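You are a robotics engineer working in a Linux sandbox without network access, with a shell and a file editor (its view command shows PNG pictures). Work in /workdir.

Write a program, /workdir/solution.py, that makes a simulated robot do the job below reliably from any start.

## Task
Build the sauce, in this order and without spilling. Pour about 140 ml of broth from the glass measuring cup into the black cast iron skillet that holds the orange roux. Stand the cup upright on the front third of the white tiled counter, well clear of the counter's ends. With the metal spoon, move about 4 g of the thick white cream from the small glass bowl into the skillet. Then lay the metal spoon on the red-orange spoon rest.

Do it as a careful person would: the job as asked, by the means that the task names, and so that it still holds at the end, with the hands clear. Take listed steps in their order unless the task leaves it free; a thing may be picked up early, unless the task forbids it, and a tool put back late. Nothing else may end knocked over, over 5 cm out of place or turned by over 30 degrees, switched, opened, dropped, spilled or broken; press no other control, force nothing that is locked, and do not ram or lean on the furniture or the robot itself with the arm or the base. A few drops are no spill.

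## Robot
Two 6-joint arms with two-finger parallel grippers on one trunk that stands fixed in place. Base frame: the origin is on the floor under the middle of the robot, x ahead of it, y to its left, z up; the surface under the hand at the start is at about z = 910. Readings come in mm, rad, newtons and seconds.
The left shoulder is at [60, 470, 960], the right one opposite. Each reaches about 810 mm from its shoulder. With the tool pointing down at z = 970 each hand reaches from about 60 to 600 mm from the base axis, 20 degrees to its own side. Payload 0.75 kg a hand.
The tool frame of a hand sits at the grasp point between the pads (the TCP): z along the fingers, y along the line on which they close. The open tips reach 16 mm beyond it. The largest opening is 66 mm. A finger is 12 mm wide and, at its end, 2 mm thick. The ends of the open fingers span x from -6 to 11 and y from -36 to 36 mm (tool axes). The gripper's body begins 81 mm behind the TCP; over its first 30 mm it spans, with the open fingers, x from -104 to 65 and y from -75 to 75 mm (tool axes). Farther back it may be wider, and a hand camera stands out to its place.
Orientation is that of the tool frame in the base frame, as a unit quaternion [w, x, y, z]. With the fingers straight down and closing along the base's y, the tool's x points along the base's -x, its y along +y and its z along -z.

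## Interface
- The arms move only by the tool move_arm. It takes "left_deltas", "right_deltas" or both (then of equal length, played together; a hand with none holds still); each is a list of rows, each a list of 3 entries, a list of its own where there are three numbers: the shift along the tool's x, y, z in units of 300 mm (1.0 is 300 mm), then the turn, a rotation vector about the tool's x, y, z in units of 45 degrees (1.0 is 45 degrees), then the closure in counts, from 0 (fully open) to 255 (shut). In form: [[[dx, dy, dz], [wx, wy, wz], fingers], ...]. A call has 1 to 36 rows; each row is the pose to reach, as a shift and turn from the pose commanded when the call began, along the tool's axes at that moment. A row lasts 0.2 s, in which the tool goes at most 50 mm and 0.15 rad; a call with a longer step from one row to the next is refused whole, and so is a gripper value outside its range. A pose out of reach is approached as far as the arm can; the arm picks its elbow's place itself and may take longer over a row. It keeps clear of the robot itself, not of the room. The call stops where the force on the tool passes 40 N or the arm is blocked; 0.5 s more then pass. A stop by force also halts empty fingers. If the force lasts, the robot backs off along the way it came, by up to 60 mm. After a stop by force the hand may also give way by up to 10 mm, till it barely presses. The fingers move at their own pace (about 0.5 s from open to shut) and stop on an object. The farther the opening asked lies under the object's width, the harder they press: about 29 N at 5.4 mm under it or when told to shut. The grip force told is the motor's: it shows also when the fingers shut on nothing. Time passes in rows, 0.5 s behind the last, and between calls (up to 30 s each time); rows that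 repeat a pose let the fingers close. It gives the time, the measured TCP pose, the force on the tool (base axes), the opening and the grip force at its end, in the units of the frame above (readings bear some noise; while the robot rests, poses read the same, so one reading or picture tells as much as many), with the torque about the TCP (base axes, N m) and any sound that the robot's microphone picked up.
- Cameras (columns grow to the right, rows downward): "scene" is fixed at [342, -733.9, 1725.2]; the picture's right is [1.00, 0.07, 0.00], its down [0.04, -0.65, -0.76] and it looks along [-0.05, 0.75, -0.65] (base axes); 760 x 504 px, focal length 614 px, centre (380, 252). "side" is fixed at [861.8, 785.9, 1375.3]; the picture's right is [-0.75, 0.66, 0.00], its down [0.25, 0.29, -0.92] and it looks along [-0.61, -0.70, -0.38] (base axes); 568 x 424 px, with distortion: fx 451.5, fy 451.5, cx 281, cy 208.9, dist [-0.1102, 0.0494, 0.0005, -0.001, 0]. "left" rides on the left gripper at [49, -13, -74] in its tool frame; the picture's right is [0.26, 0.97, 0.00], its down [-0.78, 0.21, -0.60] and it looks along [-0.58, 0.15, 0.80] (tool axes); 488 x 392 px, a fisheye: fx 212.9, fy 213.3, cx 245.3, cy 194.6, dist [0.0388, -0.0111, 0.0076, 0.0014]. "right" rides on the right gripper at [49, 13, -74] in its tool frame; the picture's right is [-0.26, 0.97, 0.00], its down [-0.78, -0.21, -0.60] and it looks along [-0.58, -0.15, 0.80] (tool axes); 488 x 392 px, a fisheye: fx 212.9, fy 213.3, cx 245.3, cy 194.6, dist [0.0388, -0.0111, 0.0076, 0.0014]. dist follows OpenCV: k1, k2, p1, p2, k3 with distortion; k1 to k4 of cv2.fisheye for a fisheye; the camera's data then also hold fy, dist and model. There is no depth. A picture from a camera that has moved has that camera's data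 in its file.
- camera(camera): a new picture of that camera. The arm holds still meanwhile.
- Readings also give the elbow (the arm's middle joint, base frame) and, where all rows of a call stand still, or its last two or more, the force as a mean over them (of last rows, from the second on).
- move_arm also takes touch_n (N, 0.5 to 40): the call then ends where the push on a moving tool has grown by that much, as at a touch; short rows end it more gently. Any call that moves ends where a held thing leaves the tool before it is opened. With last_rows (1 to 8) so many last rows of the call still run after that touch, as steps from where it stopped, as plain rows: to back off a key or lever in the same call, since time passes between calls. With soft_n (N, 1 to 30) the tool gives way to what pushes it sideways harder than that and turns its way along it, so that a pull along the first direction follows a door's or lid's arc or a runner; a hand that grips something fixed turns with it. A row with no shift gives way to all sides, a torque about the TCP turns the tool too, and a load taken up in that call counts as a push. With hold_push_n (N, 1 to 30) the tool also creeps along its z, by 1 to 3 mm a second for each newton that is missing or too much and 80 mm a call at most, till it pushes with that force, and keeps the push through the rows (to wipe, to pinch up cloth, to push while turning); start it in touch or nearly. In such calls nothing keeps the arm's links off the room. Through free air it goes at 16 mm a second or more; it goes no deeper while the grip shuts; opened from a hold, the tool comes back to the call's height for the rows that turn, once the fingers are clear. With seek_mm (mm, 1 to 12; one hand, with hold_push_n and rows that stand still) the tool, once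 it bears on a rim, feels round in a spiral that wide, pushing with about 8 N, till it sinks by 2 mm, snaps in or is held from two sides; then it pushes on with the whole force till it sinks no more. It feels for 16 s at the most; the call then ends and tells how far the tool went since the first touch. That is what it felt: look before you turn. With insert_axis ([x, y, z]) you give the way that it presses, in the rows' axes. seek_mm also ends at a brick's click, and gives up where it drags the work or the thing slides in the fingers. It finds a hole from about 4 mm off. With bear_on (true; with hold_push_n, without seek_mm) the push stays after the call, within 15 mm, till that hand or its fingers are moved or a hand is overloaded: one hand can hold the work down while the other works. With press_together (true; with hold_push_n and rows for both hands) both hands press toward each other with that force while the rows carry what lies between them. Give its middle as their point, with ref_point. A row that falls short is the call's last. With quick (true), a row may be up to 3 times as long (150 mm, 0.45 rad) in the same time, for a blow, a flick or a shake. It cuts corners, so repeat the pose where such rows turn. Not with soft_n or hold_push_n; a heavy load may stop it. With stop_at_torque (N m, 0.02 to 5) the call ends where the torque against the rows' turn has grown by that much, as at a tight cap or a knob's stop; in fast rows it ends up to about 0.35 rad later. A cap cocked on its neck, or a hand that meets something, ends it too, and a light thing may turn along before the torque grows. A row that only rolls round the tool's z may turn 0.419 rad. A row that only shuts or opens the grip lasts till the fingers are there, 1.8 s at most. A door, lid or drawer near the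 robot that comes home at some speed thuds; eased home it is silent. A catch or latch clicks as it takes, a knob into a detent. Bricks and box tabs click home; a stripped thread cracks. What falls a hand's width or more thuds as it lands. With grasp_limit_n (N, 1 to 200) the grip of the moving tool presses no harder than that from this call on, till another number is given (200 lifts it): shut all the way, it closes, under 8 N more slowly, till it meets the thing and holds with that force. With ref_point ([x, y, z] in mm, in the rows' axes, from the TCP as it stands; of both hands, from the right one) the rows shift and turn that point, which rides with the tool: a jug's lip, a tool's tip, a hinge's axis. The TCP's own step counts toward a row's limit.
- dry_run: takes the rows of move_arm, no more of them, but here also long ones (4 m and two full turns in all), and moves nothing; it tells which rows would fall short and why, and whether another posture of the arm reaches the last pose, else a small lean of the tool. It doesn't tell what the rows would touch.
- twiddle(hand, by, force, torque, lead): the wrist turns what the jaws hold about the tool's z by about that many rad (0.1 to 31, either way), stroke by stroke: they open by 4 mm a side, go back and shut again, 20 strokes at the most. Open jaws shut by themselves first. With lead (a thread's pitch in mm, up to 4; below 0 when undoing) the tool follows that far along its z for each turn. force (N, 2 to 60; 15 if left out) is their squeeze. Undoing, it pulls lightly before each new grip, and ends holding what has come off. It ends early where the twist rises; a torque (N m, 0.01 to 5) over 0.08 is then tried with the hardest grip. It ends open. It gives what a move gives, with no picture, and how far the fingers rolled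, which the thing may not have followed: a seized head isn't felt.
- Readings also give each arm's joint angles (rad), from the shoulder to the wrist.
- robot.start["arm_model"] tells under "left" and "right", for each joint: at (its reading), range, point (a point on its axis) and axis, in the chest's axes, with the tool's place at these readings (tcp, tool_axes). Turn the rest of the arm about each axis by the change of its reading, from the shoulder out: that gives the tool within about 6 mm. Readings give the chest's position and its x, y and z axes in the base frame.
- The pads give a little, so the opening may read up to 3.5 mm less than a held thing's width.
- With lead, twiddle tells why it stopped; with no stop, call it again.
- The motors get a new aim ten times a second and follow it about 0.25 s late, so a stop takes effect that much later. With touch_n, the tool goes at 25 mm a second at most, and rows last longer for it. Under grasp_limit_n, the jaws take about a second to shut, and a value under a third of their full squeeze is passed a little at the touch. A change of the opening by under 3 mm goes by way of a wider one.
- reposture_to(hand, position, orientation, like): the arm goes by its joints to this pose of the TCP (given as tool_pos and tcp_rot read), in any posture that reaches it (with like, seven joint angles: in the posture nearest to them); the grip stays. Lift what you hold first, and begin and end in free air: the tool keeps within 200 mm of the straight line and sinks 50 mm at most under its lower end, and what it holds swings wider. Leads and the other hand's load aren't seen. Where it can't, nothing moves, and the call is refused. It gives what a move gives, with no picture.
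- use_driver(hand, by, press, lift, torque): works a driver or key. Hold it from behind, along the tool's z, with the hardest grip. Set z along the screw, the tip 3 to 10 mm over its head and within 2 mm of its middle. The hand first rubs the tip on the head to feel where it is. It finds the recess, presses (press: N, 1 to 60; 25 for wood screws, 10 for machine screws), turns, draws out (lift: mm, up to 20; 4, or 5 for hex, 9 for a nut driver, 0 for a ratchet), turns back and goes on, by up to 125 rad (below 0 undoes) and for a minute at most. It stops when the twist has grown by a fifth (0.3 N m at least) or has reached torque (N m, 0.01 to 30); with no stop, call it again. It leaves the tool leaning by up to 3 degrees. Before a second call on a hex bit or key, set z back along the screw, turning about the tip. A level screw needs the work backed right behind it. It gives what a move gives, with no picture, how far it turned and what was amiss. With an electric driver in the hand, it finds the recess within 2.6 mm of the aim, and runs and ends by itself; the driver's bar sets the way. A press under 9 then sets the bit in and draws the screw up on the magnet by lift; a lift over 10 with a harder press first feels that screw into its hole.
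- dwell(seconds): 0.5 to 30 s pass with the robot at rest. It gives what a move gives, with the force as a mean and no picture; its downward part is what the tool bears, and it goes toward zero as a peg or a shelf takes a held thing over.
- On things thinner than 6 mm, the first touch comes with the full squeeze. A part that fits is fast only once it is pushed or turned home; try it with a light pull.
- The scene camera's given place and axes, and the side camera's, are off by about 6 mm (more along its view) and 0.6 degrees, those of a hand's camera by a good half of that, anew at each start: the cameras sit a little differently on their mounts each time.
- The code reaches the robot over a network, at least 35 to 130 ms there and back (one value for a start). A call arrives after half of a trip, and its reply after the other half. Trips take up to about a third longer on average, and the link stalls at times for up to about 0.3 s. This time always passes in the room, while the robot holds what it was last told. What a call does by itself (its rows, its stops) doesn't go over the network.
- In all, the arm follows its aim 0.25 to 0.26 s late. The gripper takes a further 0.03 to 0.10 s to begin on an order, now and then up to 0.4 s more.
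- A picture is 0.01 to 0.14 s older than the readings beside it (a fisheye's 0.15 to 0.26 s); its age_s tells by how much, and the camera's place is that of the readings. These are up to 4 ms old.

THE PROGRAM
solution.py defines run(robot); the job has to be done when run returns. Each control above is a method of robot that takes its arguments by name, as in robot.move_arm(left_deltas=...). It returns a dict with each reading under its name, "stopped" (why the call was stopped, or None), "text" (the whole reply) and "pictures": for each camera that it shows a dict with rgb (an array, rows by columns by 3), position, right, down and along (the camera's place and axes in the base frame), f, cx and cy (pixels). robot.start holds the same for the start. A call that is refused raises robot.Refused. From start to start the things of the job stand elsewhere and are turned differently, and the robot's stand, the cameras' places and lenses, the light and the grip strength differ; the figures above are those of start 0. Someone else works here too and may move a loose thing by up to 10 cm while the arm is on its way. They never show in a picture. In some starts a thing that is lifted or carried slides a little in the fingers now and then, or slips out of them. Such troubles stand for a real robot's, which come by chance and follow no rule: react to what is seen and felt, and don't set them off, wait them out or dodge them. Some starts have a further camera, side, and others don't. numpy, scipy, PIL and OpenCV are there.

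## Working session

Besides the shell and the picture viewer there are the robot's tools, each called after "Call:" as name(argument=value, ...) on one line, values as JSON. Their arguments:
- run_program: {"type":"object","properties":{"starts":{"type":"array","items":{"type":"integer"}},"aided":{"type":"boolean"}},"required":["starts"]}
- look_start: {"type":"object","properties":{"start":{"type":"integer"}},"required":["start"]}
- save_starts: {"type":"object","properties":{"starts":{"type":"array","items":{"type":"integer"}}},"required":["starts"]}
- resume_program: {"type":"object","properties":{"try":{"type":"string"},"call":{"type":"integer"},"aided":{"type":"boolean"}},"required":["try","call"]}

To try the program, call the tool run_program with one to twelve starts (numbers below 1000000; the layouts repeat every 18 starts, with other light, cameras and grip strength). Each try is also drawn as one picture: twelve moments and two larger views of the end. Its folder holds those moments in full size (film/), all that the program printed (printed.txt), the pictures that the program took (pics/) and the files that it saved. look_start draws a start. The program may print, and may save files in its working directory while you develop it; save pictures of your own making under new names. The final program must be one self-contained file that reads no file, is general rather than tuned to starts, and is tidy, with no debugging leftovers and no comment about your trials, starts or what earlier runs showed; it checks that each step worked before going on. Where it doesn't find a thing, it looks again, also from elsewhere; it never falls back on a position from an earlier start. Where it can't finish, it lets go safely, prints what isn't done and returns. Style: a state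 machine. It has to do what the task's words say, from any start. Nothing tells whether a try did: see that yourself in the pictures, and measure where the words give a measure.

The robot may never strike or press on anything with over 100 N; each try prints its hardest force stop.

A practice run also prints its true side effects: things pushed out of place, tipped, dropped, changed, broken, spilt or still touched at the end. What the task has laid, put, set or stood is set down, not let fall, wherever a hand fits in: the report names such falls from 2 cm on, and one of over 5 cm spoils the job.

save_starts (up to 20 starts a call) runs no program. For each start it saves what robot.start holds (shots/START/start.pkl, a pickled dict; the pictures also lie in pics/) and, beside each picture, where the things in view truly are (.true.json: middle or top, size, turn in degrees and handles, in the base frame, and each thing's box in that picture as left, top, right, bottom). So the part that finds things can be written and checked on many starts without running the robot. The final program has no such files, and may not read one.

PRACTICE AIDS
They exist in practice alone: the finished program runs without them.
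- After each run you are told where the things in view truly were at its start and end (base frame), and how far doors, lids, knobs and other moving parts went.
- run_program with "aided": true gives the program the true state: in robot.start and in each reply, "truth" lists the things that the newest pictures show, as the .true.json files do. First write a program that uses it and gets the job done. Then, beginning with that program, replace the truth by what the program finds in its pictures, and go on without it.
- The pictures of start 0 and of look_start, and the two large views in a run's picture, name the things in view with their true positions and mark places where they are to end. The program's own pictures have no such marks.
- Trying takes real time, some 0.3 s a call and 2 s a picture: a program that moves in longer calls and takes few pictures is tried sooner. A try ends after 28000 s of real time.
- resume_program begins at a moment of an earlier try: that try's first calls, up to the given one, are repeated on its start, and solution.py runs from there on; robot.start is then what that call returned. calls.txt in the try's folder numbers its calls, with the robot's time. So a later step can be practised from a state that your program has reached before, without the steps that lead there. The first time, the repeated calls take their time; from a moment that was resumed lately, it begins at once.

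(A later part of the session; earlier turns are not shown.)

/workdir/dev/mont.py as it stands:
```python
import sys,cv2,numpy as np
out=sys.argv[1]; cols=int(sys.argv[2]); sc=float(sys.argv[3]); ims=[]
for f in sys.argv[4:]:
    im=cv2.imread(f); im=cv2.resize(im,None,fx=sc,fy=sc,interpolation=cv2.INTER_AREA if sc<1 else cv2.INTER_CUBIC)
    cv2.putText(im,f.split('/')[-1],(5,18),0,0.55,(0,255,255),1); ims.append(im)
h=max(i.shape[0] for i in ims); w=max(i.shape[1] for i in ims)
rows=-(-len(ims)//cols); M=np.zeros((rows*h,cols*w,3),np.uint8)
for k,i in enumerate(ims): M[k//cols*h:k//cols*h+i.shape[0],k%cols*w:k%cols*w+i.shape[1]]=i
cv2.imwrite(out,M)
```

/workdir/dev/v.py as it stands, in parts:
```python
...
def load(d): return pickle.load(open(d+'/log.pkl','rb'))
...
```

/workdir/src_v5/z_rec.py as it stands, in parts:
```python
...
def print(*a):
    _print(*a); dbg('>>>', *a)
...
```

Call:
run_program(starts=[213,214,215,216,217,218,219])

```text
start 213: the program ran to its end; ended at 201 s after 129 calls; force stops 0; side effects: none; picture: runs/048_start213/film.png
truly, at the start (base frame, mm): measuring cup middle [370.0, -210.0, 959.0], turned -135.0 degrees; cast iron skillet middle [315.0, -35.0, 935.0], turned -135.0 degrees; front counter top [350.0, -120.0, 910.0], turned -90.0 degrees; spoon middle [375.0, 319.0, 919.0], turned 6.0 degrees; prep bowl middle [380.0, 210.0, 932.0], turned -90.0 degrees; spoon rest middle [378.0, 474.0, 917.0], turned 90.0 degrees; roasted chilli middle [546.0, -441.0, 938.0], turned -52.0 degrees; roasted chilli middle [543.0, -546.0, 938.0], turned 50.0 degrees; roasted chilli middle [616.0, -461.0, 939.0], turned -110.0 degrees; roasted chilli middle [609.0, -575.0, 938.0], turned 125.0 degrees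; wooden board middle [615.0, -565.0, 919.0], turned -89.0 degrees; roasted chilli middle [684.0, -439.0, 936.0], turned -78.0 degrees; roasted chilli middle [678.0, -562.0, 937.0], turned 68.0 degrees
truly, at the end (base frame, mm): measuring cup middle [336.0, -212.0, 959.0], turned -124.0 degrees; cast iron skillet middle [315.0, -35.0, 935.0], turned -135.0 degrees; front counter top [350.0, -120.0, 910.0], turned -90.0 degrees; spoon middle [381.0, 475.0, 923.0], turned 180.0 degrees; prep bowl middle [380.0, 210.0, 932.0], turned -90.0 degrees; spoon rest middle [378.0, 474.0, 917.0], turned 89.0 degrees; roasted chilli middle [546.0, -441.0, 938.0], turned -52.0 degrees; roasted chilli middle [543.0, -546.0, 938.0], turned 50.0 degrees; roasted chilli middle [616.0, -461.0, 939.0], turned -110.0 degrees; roasted chilli middle [609.0, -575.0, 938.0], turned 125.0 degrees; wooden board middle [615.0, -565.0, 919.0], turned -89.0 degrees; sausage slice middle [645.0, 427.0, 935.0], turned -23.0 degrees
truly, parts that move: top drawer slides from 0 (shut) to 475 (open) mm: 0 at the start, 0 to 0 on the way, 0 at the end; cooker dial turns from 0 (shut) to 120 (open) degrees: 0 at the start, 0 to 0 on the way, 0 at the end
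134 ml of broth are poured, and the cup stands upright.
4.5 g of cream are in the skillet.
The sauce is built.

start 214: the program ran to its end; ended at 211 s after 135 calls; force stops 0; side effects: none; picture: runs/048_start214/film.png
truly, at the start (base frame, mm): measuring cup middle [420.0, -360.0, 959.0], turned -135.0 degrees; cast iron skillet middle [365.0, -185.0, 935.0], turned -135.0 degrees; front counter top [400.0, -270.0, 910.0], turned -90.0 degrees; spoon middle [364.0, 165.0, 919.0], turned -7.0 degrees; prep bowl middle [430.0, 60.0, 932.0], turned -90.0 degrees; spoon rest middle [410.0, 335.0, 917.0], turned -90.0 degrees
truly, at the end (base frame, mm): measuring cup middle [386.0, -354.0, 959.0], turned -146.0 degrees; cast iron skillet middle [365.0, -185.0, 935.0], turned -135.0 degrees; front counter top [400.0, -270.0, 910.0], turned -90.0 degrees; spoon middle [407.0, 334.0, 923.0], turned -1.0 degrees; prep bowl middle [430.0, 60.0, 932.0], turned -90.0 degrees; spoon rest middle [410.0, 335.0, 917.0], turned -90.0 degrees; roasted chilli middle [596.0, -591.0, 938.0], turned -52.0 degrees; burner grate middle [480.0, 715.0, 909.0], turned -90.0 degrees; roasted chilli middle [593.0, -696.0, 938.0], turned 50.0 degrees
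truly, parts that move: stove oven dial turns from 0 (shut) to 260 (open) degrees: 0 at the start, 0 to 0 on the way, 0 at the end; top drawer slides from 0 (shut) to 475 (open) mm: 0 at the start, 0 to 0 on the way, 0 at the end; cooker dial turns from 0 (shut) to 120 (open) degrees: 0 at the start, 0 to 0 on the way, 0 at the end; second drawer slides from 0 (shut) to 475 (open) mm: 0 at the start, 0 to 0 on the way, 0 at the end
133 ml of broth are poured, and the cup stands upright.
3.6 g of cream are in the skillet.
The sauce is built.

start 215: the program ran to its end; ended at 184 s after 120 calls; force stops 0; side effects: none; picture: runs/048_start215/film.png
truly, at the start (base frame, mm): measuring cup middle [370.0, -310.0, 959.0], turned -135.0 degrees; cast iron skillet middle [315.0, -135.0, 935.0], turned -135.0 degrees; front counter top [350.0, -220.0, 910.0], turned -90.0 degrees; spoon middle [314.0, 255.0, 919.0], turned -176.0 degrees; prep bowl middle [380.0, 110.0, 932.0], turned -90.0 degrees; spoon rest middle [315.0, 360.0, 917.0], turned -99.0 degrees
truly, at the end (base frame, mm): measuring cup middle [340.0, -307.0, 959.0], turned -136.0 degrees; cast iron skillet middle [315.0, -135.0, 935.0], turned -135.0 degrees; front counter top [350.0, -220.0, 910.0], turned -90.0 degrees; spoon middle [313.0, 364.0, 923.0], turned -10.0 degrees; prep bowl middle [380.0, 110.0, 932.0], turned -90.0 degrees; spoon rest middle [315.0, 360.0, 917.0], turned -99.0 degrees; roasted chilli middle [546.0, -541.0, 938.0], turned -52.0 degrees; roasted chilli middle [543.0, -646.0, 938.0], turned 50.0 degrees; burner grate middle [430.0, 765.0, 909.0], turned -90.0 degrees; roasted chilli middle [616.0, -561.0, 939.0], turned -110.0 degrees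; top drawer middle [456.0, 330.0, 780.0], slid to 0.0 (shut 0.0, open 475.0)
truly, parts that move: top drawer slides from 0 (shut) to 475 (open) mm: 0 at the start, 0 to 0 on the way, 0 at the end; stove oven dial turns from 0 (shut) to 260 (open) degrees: 0 at the start, 0 to 0 on the way, 0 at the end; cooker dial turns from 0 (shut) to 120 (open) degrees: 0 at the start, 0 to 0 on the way, 0 at the end; second drawer slides from 0 (shut) to 475 (open) mm: 0 at the start, 0 to 0 on the way, 0 at the end
137 ml of broth are poured, and the cup stands upright.
3.6 g of cream are in the skillet.
The sauce is built.

start 216: the program ran to its end; ended at 206 s after 128 calls; force stops 0; side effects: none; picture: runs/048_start216/film.png
truly, at the start (base frame, mm): measuring cup middle [370.0, -210.0, 959.0], turned -135.0 degrees; cast iron skillet middle [315.0, -35.0, 935.0], turned -135.0 degrees; front counter top [350.0, -120.0, 910.0], turned -90.0 degrees; spoon middle [343.0, 369.0, 919.0], turned 171.0 degrees; prep bowl middle [380.0, 210.0, 932.0], turned -90.0 degrees; spoon rest middle [360.0, 485.0, 917.0], turned -90.0 degrees; roasted chilli middle [546.0, -441.0, 938.0], turned -52.0 degrees; roasted chilli middle [543.0, -546.0, 938.0], turned 50.0 degrees; roasted chilli middle [616.0, -461.0, 939.0], turned -110.0 degrees; roasted chilli middle [609.0, -575.0, 938.0], turned 125.0 degrees; wooden board middle [615.0, -565.0, 919.0], turned -89.0 degrees; roasted chilli middle [684.0, -439.0, 936.0], turned -78.0 degrees; roasted chilli middle [678.0, -562.0, 937.0], turned 68.0 degrees
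truly, at the end (base frame, mm): measuring cup middle [338.0, -214.0, 959.0], turned -122.0 degrees; cast iron skillet middle [315.0, -35.0, 935.0], turned -135.0 degrees; front counter top [350.0, -120.0, 910.0], turned -90.0 degrees; spoon middle [357.0, 486.0, 923.0], turned -2.0 degrees; prep bowl middle [380.0, 210.0, 932.0], turned -90.0 degrees; spoon rest middle [360.0, 485.0, 917.0], turned -90.0 degrees; roasted chilli middle [546.0, -441.0, 938.0], turned -52.0 degrees; roasted chilli middle [543.0, -546.0, 938.0], turned 50.0 degrees; roasted chilli middle [616.0, -461.0, 939.0], turned -110.0 degrees; roasted chilli middle [609.0, -575.0, 938.0], turned 125.0 degrees; wooden board middle [615.0, -565.0, 919.0], turned -89.0 degrees; top drawer middle [455.0, 430.0, 780.0], slid to 0.0 (shut 0.0, open 475.0); sausage slice middle [645.0, 427.0, 935.0], turned -23.0 degrees
truly, parts that move: top drawer slides from 0 (shut) to 475 (open) mm: 0 at the start, 0 to 0 on the way, 0 at the end; cooker dial turns from 0 (shut) to 120 (open) degrees: 0 at the start, 0 to 0 on the way, 0 at the end; second drawer slides from 0 (shut) to 475 (open) mm: 0 at the start, 0 to 0 on the way, 0 at the end; stove oven dial turns from 0 (shut) to 260 (open) degrees: 0 at the start, 0 to 0 on the way, 0 at the end
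130 ml of broth are poured, and the cup stands upright.
4.4 g of cream are in the skillet.
The sauce is built.

start 217: the program ran to its end; ended at 259 s after 178 calls; force stops 0; side effects: none; picture: runs/048_start217/film.png
truly, at the start (base frame, mm): measuring cup middle [370.0, -210.0, 959.0], turned -135.0 degrees; cast iron skillet middle [315.0, -35.0, 935.0], turned -135.0 degrees; front counter top [350.0, -120.0, 910.0], turned -90.0 degrees; spoon middle [368.0, 381.0, 919.0], turned -3.0 degrees; prep bowl middle [380.0, 210.0, 932.0], turned -90.0 degrees; spoon rest middle [373.0, 498.0, 917.0], turned 90.0 degrees; roasted chilli middle [546.0, -441.0, 938.0], turned -52.0 degrees; roasted chilli middle [543.0, -546.0, 938.0], turned 50.0 degrees; roasted chilli middle [616.0, -461.0, 939.0], turned -110.0 degrees; roasted chilli middle [609.0, -575.0, 938.0], turned 125.0 degrees; wooden board middle [615.0, -565.0, 919.0], turned -89.0 degrees; sausage half slice middle [656.0, 362.0, 935.0], turned -178.0 degrees; top drawer middle [455.0, 430.0, 780.0], slid to 0.0 (shut 0.0, open 475.0); sausage slice middle [645.0, 427.0, 935.0], turned -23.0 degrees; shrimp piece middle [670.0, 295.0, 936.0], turned 179.0 degrees; roasted chilli middle [684.0, -439.0, 936.0], turned -78.0 degrees
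truly, at the end (base frame, mm): measuring cup middle [338.0, -209.0, 959.0], turned -122.0 degrees; cast iron skillet middle [315.0, -35.0, 935.0], turned -135.0 degrees; front counter top [350.0, -120.0, 910.0], turned -90.0 degrees; spoon middle [377.0, 501.0, 923.0], turned -179.0 degrees; prep bowl middle [380.0, 210.0, 932.0], turned -90.0 degrees; spoon rest middle [373.0, 498.0, 917.0], turned 90.0 degrees; roasted chilli middle [546.0, -441.0, 938.0], turned -52.0 degrees; roasted chilli middle [543.0, -546.0, 938.0], turned 50.0 degrees; roasted chilli middle [616.0, -461.0, 939.0], turned -110.0 degrees; roasted chilli middle [609.0, -575.0, 938.0], turned 125.0 degrees; top drawer middle [455.0, 430.0, 780.0], slid to 0.0 (shut 0.0, open 475.0); wooden board middle [615.0, -565.0, 919.0], turned -89.0 degrees; sausage slice middle [645.0, 427.0, 935.0], turned -23.0 degrees
truly, parts that move: top drawer slides from 0 (shut) to 475 (open) mm: 0 at the start, 0 to 0 on the way, 0 at the end; cooker dial turns from 0 (shut) to 120 (open) degrees: 0 at the start, 0 to 0 on the way, 0 at the end; stove oven dial turns from 0 (shut) to 260 (open) degrees: 0 at the start, 0 to 0 on the way, 0 at the end
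129 ml of broth are poured, and the cup stands upright.
3.6 g of cream are in the skillet.
The sauce is built.

start 218: the program ran to its end; ended at 248 s after 159 calls; force stops 0; side effects: none; picture: runs/048_start218/film.png
truly, at the start (base frame, mm): measuring cup middle [370.0, -160.0, 959.0], turned -135.0 degrees; cast iron skillet middle [315.0, 15.0, 935.0], turned -135.0 degrees; front counter top [350.0, -70.0, 910.0], turned -90.0 degrees; spoon middle [340.0, 390.0, 919.0], turned -90.0 degrees; prep bowl middle [380.0, 260.0, 932.0], turned -90.0 degrees; spoon rest middle [423.0, 471.0, 917.0], turned -1.0 degrees; roasted chilli middle [543.0, -496.0, 938.0], turned 50.0 degrees; roasted chilli middle [546.0, -391.0, 938.0], turned -52.0 degrees; roasted chilli middle [609.0, -525.0, 938.0], turned 125.0 degrees; roasted chilli middle [616.0, -411.0, 939.0], turned -110.0 degrees; wooden board middle [615.0, -515.0, 919.0], turned -89.0 degrees; shrimp piece middle [674.0, 292.0, 935.0], turned -102.0 degrees; shrimp piece middle [670.0, 345.0, 936.0], turned 179.0 degrees; roasted chilli middle [678.0, -512.0, 937.0], turned 68.0 degrees; sausage half slice middle [656.0, 412.0, 935.0], turned -178.0 degrees; shrimp piece middle [681.0, 269.0, 936.0], turned -61.0 degrees
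truly, at the end (base frame, mm): measuring cup middle [337.0, -164.0, 959.0], turned -118.0 degrees; cast iron skillet middle [315.0, 15.0, 935.0], turned -135.0 degrees; front counter top [350.0, -70.0, 910.0], turned -90.0 degrees; spoon middle [428.0, 466.0, 926.0], turned 91.0 degrees; prep bowl middle [380.0, 260.0, 932.0], turned -90.0 degrees; spoon rest middle [423.0, 471.0, 917.0], turned -1.0 degrees; roasted chilli middle [543.0, -496.0, 938.0], turned 50.0 degrees; roasted chilli middle [546.0, -391.0, 938.0], turned -52.0 degrees; roasted chilli middle [609.0, -525.0, 938.0], turned 125.0 degrees; roasted chilli middle [616.0, -411.0, 939.0], turned -110.0 degrees; wooden board middle [615.0, -515.0, 919.0], turned -89.0 degrees; sausage slice middle [645.0, 477.0, 935.0], turned -23.0 degrees; sausage half slice middle [661.0, 456.0, 934.0], turned 100.0 degrees
truly, parts that move: cooker dial turns from 0 (shut) to 120 (open) degrees: 0 at the start, 0 to 0 on the way, 0 at the end
142 ml of broth are poured, and the cup stands upright.
4.4 g of cream are in the skillet.
The sauce is built.

start 219: the program ran to its end; ended at 186 s after 115 calls; force stops 0; side effects: none; picture: runs/048_start219/film.png
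truly, at the start (base frame, mm): measuring cup middle [420.0, -260.0, 959.0], turned -135.0 degrees; cast iron skillet middle [365.0, -85.0, 935.0], turned -135.0 degrees; front counter top [400.0, -170.0, 910.0], turned -90.0 degrees; spoon middle [447.0, 331.0, 919.0], turned -166.0 degrees; prep bowl middle [430.0, 160.0, 932.0], turned -90.0 degrees; spoon rest middle [410.0, 435.0, 917.0], turned -90.0 degrees; roasted chilli middle [596.0, -491.0, 938.0], turned -52.0 degrees; roasted chilli middle [593.0, -596.0, 938.0], turned 50.0 degrees; roasted chilli middle [666.0, -511.0, 939.0], turned -110.0 degrees; roasted chilli middle [659.0, -625.0, 938.0], turned 125.0 degrees
truly, at the end (base frame, mm): measuring cup middle [388.0, -258.0, 959.0], turned -135.0 degrees; cast iron skillet middle [365.0, -85.0, 935.0], turned -135.0 degrees; front counter top [400.0, -170.0, 910.0], turned -90.0 degrees; spoon middle [406.0, 438.0, 923.0], turned 3.0 degrees; prep bowl middle [430.0, 160.0, 932.0], turned -90.0 degrees; spoon rest middle [410.0, 435.0, 917.0], turned -90.0 degrees; roasted chilli middle [596.0, -491.0, 938.0], turned -52.0 degrees; roasted chilli middle [593.0, -596.0, 938.0], turned 50.0 degrees
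truly, parts that move: top drawer slides from 0 (shut) to 475 (open) mm: 0 at the start, 0 to 0 on the way, 0 at the end; stove oven dial turns from 0 (shut) to 260 (open) degrees: 0 at the start, 0 to 0 on the way, 0 at the end; cooker dial turns from 0 (shut) to 120 (open) degrees: 0 at the start, 0 to 0 on the way, 0 at the end; second drawer slides from 0 (shut) to 475 (open) mm: 0 at the start, 0 to 0 on the way, 0 at the end
141 ml of broth are poured, and the cup stands upright.
3.5 g of cream are in the skillet.
The sauce is built.
```

```bash
cd /workdir; cat > dev/t65.py <<'E'
import sys,glob,cv2,numpy as np
from PIL import Image
rows=[]
for d in sorted(glob.glob(f'/workdir/runs/{int(sys.argv[1]):03d}_start*')):
    R=sorted(glob.glob(d+'/pics/*_right.png')); L=sorted(glob.glob(d+'/pics/*_left.png')); F=sorted(glob.glob(d+'/film/*'))
    def c(f,box):
        im=Image.open(f).convert('RGB').crop(box).resize((270,220),Image.LANCZOS); im=np.array(im); cv2.putText(im,d.split('start')[-1]+' '+f.split('/')[-1][:9],(3,13),0,.45,(0,200,0)); return im
    rows.append(np.hstack([c(R[8],(145,90,365,270)),c(R[-1],(145,90,365,270)),c(L[-5],(120,0,390,220)),c(L[-4],(120,0,390,220)),c(L[-1],(60,10,440,320)),c(F[-1],(180,90,560,400))]))
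Image.fromarray(np.vstack(rows)).save('/workdir/dev/m1.png'); print(F)
E
python dev/t65.py 48; for s in 217 218; do ls runs/048_start$s/pics/*_left.png | wc -l;  ls runs/048_start$s/pics/*_right.png | wc -l; done
```

```text
['/workdir/runs/048_start219/film/00_0s.png', '/workdir/runs/048_start219/film/01_13s.png', '/workdir/runs/048_start219/film/02_36s.png', '/workdir/runs/048_start219/film/03_49s.png', '/workdir/runs/048_start219/film/04_61s.png', '/workdir/runs/048_start219/film/05_80s.png', '/workdir/runs/048_start219/film/06_91s.png', '/workdir/runs/048_start219/film/07_109s.png', '/workdir/runs/048_start219/film/08_123s.png', '/workdir/runs/048_start219/film/09_139s.png', '/workdir/runs/048_start219/film/10_172s.png', '/workdir/runs/048_start219/film/11_186s.png']
29
32
34
20
```

View /workdir/dev/m1.png

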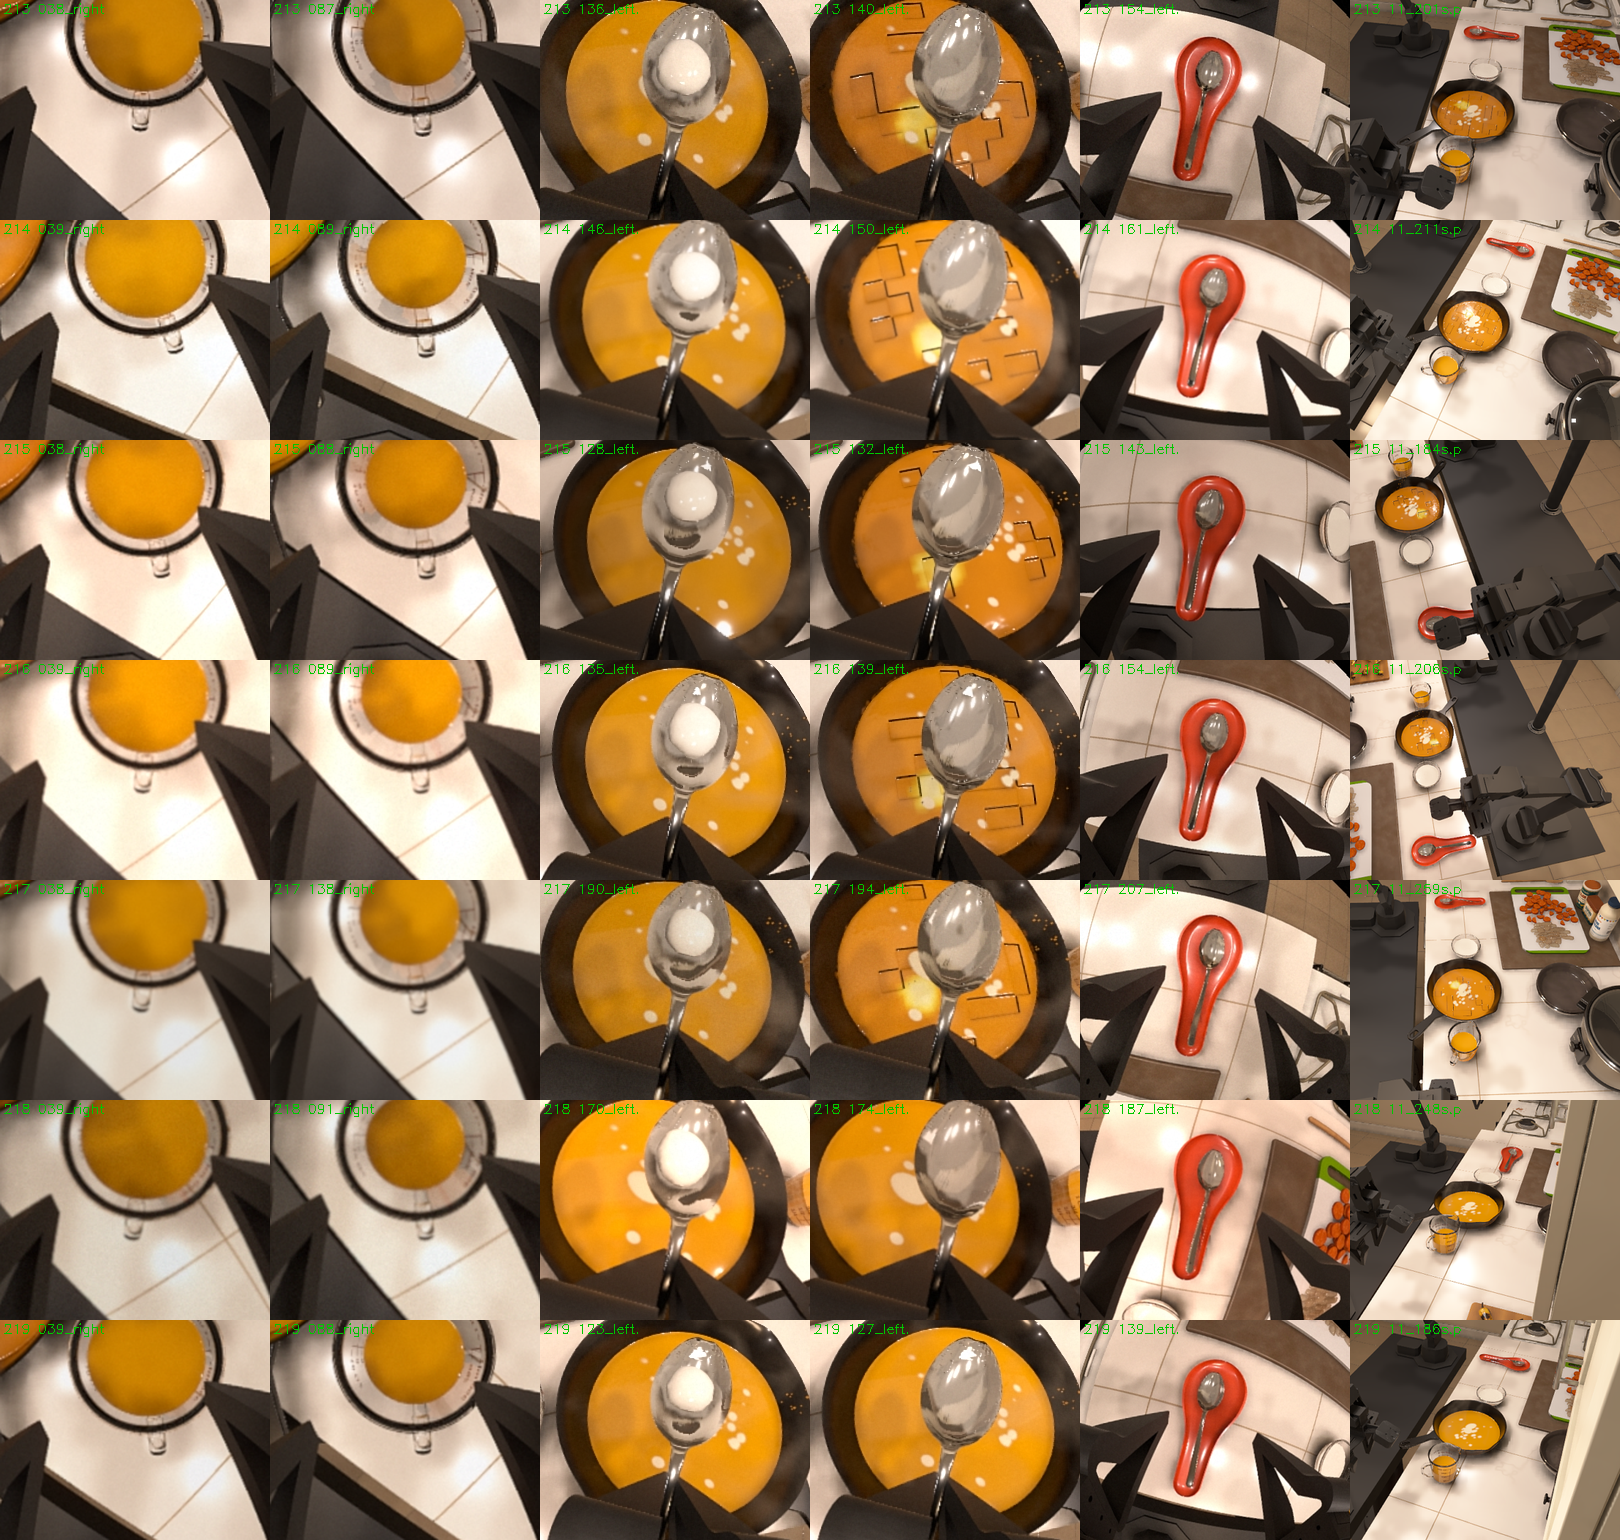

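```bash
cd /workdir; python - <<'E'
import glob,cv2,numpy as np
from PIL import Image
rows=[]
for s in (218,219):
    d=f'/workdir/runs/048_start{s}'; L=sorted(glob.glob(d+'/pics/*_left.png')); F=sorted(glob.glob(d+'/film/*'))
    a=[np.array(Image.open(f).convert('RGB')) for f in (L[-5],L[-4])]
    f=np.array(Image.open(F[-1]).convert('RGB').crop((230,170,400,307)).resize((488,392),Image.LANCZOS))
    rows.append(np.hstack(a+[f])); print([x.split('/')[-1] for x in F])
Image.fromarray(np.vstack(rows)).save('dev/m1.png')
E
python dev/v.py 47 'empty_spoon' 4 0.8; cp dev/m1.png dev/m2.png; python - <<'E'
import glob,cv2,numpy as np
from PIL import Image
rows=[]
for s in (218,219):
    d=f'/workdir/runs/048_start{s}'; L=sorted(glob.glob(d+'/pics/*_left.png')); F=sorted(glob.glob(d+'/film/*'))
    a=[np.array(Image.open(f).convert('RGB')) for f in (L[-5],L[-4])]
    f=np.array(Image.open(F[-1]).convert('RGB').crop((230,170,400,307)).resize((488,392),Image.LANCZOS))
    rows.append(np.hstack(a+[f]))
Image.fromarray(np.vstack(rows)).save('/workdir/dev/m1.png')
E
```

```text
['00_0s.png', '01_24s.png', '02_35s.png', '03_54s.png', '04_74s.png', '05_92s.png', '06_104s.png', '07_124s.png', '08_153s.png', '09_183s.png', '10_208s.png', '11_248s.png']
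['00_0s.png', '01_13s.png', '02_36s.png', '03_49s.png', '04_61s.png', '05_80s.png', '06_91s.png', '07_109s.png', '08_123s.png', '09_139s.png', '10_172s.png', '11_186s.png']
```

View /workdir/dev/m1.png

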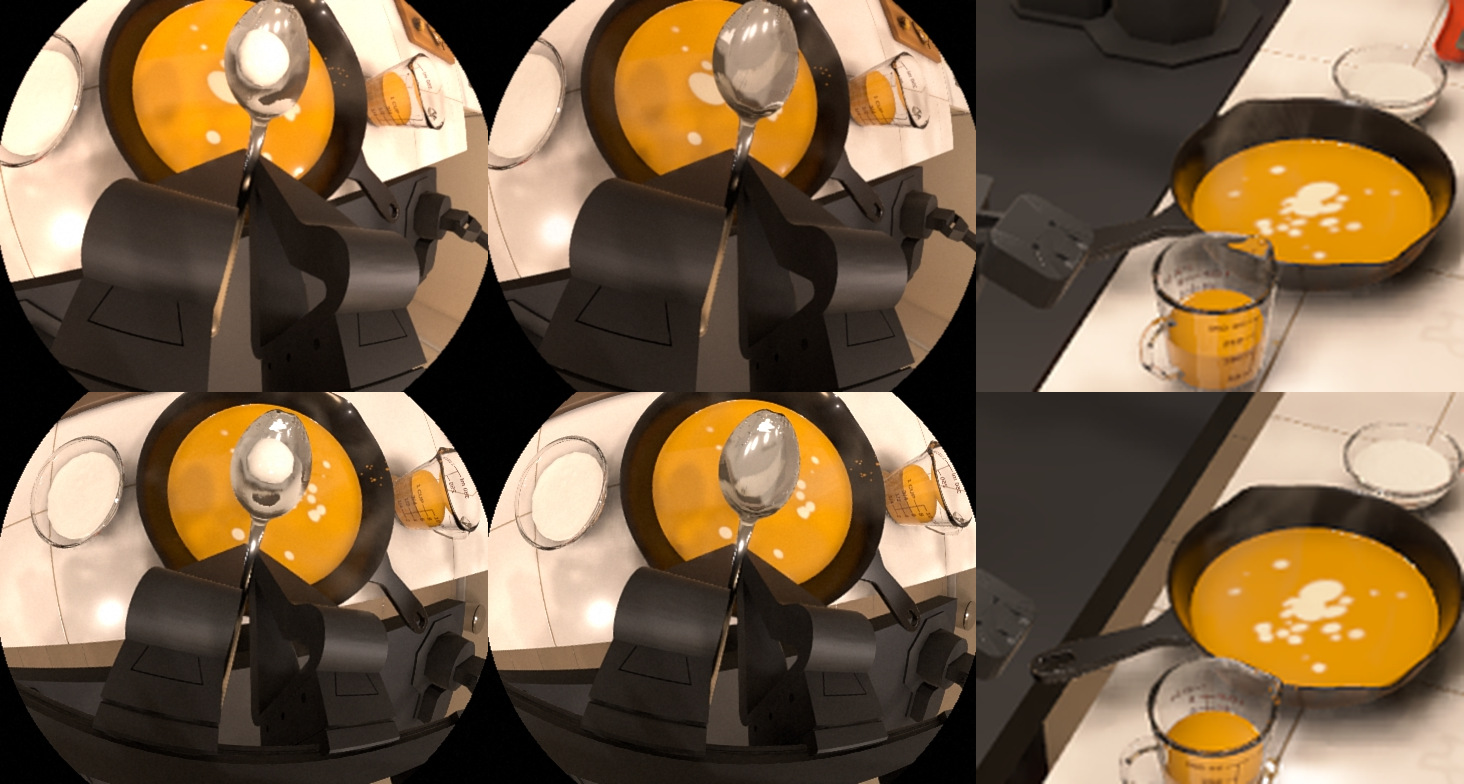

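View /workdir/dev/m2.png

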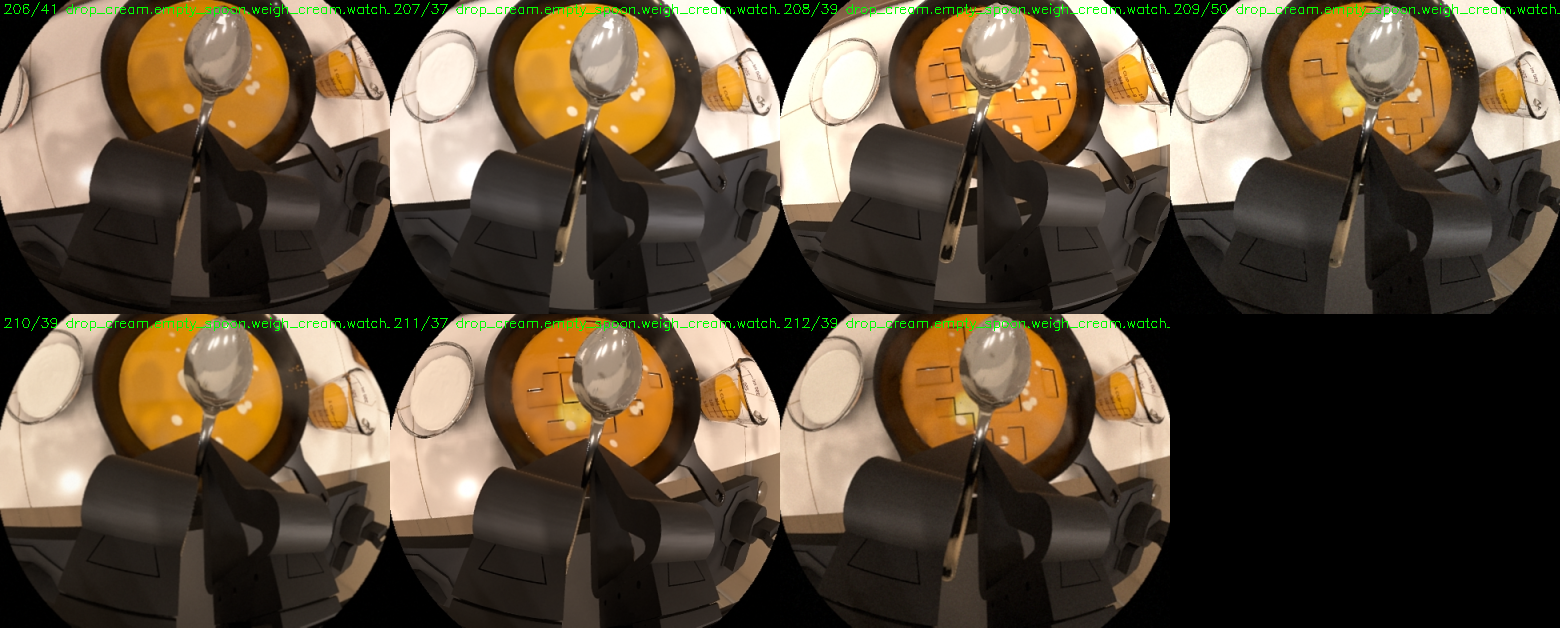

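```bash
cd /workdir; python - <<'E'
import glob,cv2,numpy as np,sys
from PIL import Image
np.set_printoptions(precision=1,suppress=True)
for r,s in ((47,206),(47,207),(47,210),(48,218),(48,219)):
    d=f'runs/0{r}_start{s}'; L=sorted(glob.glob(d+'/pics/*_left.png')); F=sorted(glob.glob(d+'/film/*'))
    out=[]
    for f in (L[-5],L[-4]):
        im=np.array(Image.open(f).convert('RGB')).astype(float); R,G,B=im.transpose(2,0,1)
        m=((R-B)/(R+40)>.6)&(R>120); m[:,360:]=0; m=cv2.erode(m.astype(np.uint8),np.ones((9,9),np.uint8))>0
        out.append(np.array([c[m].mean() for c in (R,G,B)]))
    fo=[]
    for f in F[6:]:
        im=np.array(Image.open(f).convert('RGB')).astype(float); R,G,B=im.transpose(2,0,1)
        m=((R-B)/(R+40)>.65)&(G/R.clip(1)>.55)&(R>150); n,lab,st,_=cv2.connectedComponentsWithStats(m.astype(np.uint8)); m=lab==1+st[1:,4].argmax(); m=cv2.erode(m.astype(np.uint8),np.ones((5,5),np.uint8))>0
        fo.append(f"{f.split('_')[-1][:-4]}:{np.median(B[m]):.0f}/{B[m].mean():.1f}")
    print(s,'hand before',out[0],'after',out[1],'| film blue',*fo)
E
```

```text
206 hand before [186.1 116.6  16.6] after [194.  122.9  25.5] | film blue 100s:14/14.9 111s:18/19.5 135s:19/19.8 153s:23/22.9 187s:21/21.9 205s:17/17.4
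207 hand before [219.3 148.4  21.4] after [228.1 155.2  29.9] | film blue 95s:8/12.8 107s:7/12.6 128s:11/15.0 144s:9/13.5 175s:7/13.6 188s:9/13.9
210 hand before [213.  139.1  18.7] after [211.  138.   22.3] | film blue 92s:8/10.6 112s:7/12.5 129s:17/17.4 146s:2/8.9 179s:5/8.7 197s:6/11.8
218 hand before [249.3 159.2  22. ] after [221.9 138.3  20. ] | film blue 104s:2/9.4 124s:0/5.6 153s:0/7.4 183s:0/2.7 208s:0/6.7 248s:0/4.7
219 hand before [229.3 147.4  20.4] after [232.8 150.2  25.5] | film blue 91s:3/7.9 109s:3/8.4 123s:0/5.9 139s:0/8.0 172s:0/4.3 186s:2/8.8
```

```bash
cd /workdir; python dev/mont.py dev/m1.png 6 0.55 $(ls runs/048_start217/pics/*_right.png | tail -24); python - <<'E'
import glob,json,numpy as np
for f in sorted(glob.glob('/workdir/runs/048_start217/pics/*_right.json'))[-24:]:
    j=json.load(open(f)); print(f[-14:],np.round(j['position']),np.round(np.degrees(np.arcsin(-j['along'][2])),1))
E
```

```text
038_right.json [ 367. -198. 1157.] 71.0
043_right.json [ 300. -281. 1130.] 84.7
045_right.json [ 317. -265. 1092.] 85.0
049_right.json [ 344. -239. 1048.] 84.4
052_right.json [ 345. -241. 1063.] 84.1
059_right.json [ 389. -175. 1083.] 62.8
064_right.json [ 387. -140. 1108.] 50.6
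067_right.json [ 387. -137. 1110.] 48.9
070_right.json [ 387. -136. 1109.] 48.6
076_right.json [ 308. -263. 1056.] 82.1
085_right.json [ 340. -196. 1154.] 70.7
088_right.json [ 292. -294. 1132.] 84.4
090_right.json [ 306. -277. 1091.] 84.2
094_right.json [ 323. -243. 1047.] 84.2
097_right.json [ 323. -244. 1061.] 84.3
104_right.json [ 362. -138. 1100.] 45.0
108_right.json [ 362. -135. 1103.] 43.7
111_right.json [ 363. -133. 1103.] 43.0
114_right.json [ 362. -131. 1104.] 42.0
118_right.json [ 362. -130. 1103.] 41.3
121_right.json [ 362. -129. 1104.] 40.9
124_right.json [ 363. -128. 1102.] 40.2
129_right.json [ 315. -252. 1062.] 85.1
138_right.json [ 339. -195. 1157.] 70.6
```

View /workdir/dev/m1.png

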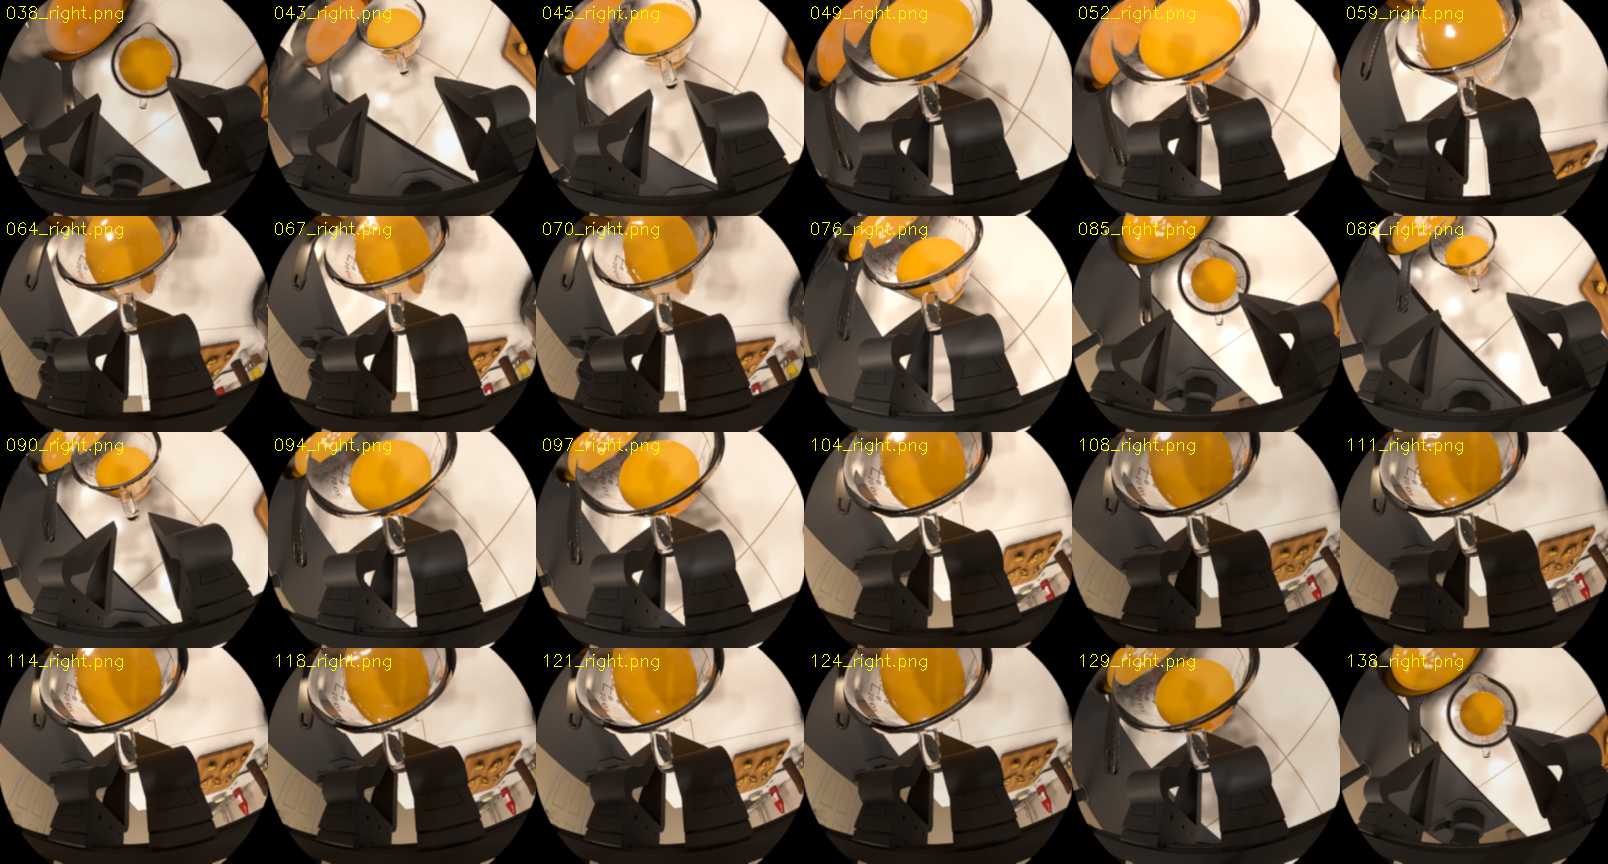

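```bash
cd /workdir; grep -rli "spil" runs --include=*.txt --include=*.json | head; ls runs/045_start204; cat runs/045_start204/printed.txt | head -20; python dev/mont.py dev/m1.png 5 0.6 $(ls runs/045_start204/pics/*_right.png | sed -n 9,23p); grep -l "ml" dev/*.py | head
```

```text
runs/008_start7/printed.txt
runs/009_start7/printed.txt
runs/007_start7/printed.txt
calls.txt
film
film.png
pics
printed.txt
solution.py
stand_cup: the right arm was stopped (stopped in row 3 (right hand): the force on the tool passed its limit at 50 N (the readings are from after the stop); the commanded pose is now the measured one)
while letting go: the right arm was stopped (stopped in row 3 (right hand): the force on the tool passed its limit at 46 N (the readings are from after the stop); the commanded pose is now the measured one)
while letting go: the right arm was stopped (stopped in row 2 (right hand): the force on the tool passed its limit at 46 N (the readings are from after the stop); the commanded pose is now the measured one)
while letting go: the right arm was stopped (stopped in row 2 (right hand): the force on the tool passed its limit at 50 N (the readings are from after the stop); the commanded pose is now the measured one)
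survey: the measuring cup is not seen
survey: the measuring cup is not seen
survey: the measuring cup is not seen
find_cup: looking again on the right has not helped
while letting go: the right arm was stopped (stopped in row 2 (right hand): the force on the tool passed its limit at 50 N (the readings are from after the stop); the commanded pose is now the measured one)
while letting go: the right arm was stopped (stopped in row 2 (right hand): the force on the tool passed its limit at 46 N (the readings are from after the stop); the commanded pose is now the measured one)
while letting go: the right arm was stopped (stopped in row 2 (right hand): the force on the tool passed its limit at 44 N (the readings are from after the stop); the commanded pose is now the measured one)
survey: the measuring cup is not seen
survey: the measuring cup is not seen
survey: the measuring cup is not seen
find_cup: looking again on the right has not helped
while letting go: the right arm was stopped (stopped in row 2 (right hand): the force on the tool passed its limit at 46 N (the readings are from after the stop); the commanded pose is now the measured one)
while letting go: the right arm was stopped (stopped in row 2 (right hand): the force on the tool passed its limit at 48 N (the readings are from after the stop); the commanded pose is now the measured one)
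while letting go: the right arm was stopped (stopped in row 2 (right hand): the force on the tool passed its limit at 45 N (the readings are from after the stop); the commanded pose is now the measured one)
Not done: the broth is not poured; the cup is not stood at the front of the counter; the cream is not in the skillet; the spoon is not on its rest.
dev/final_a.py
```

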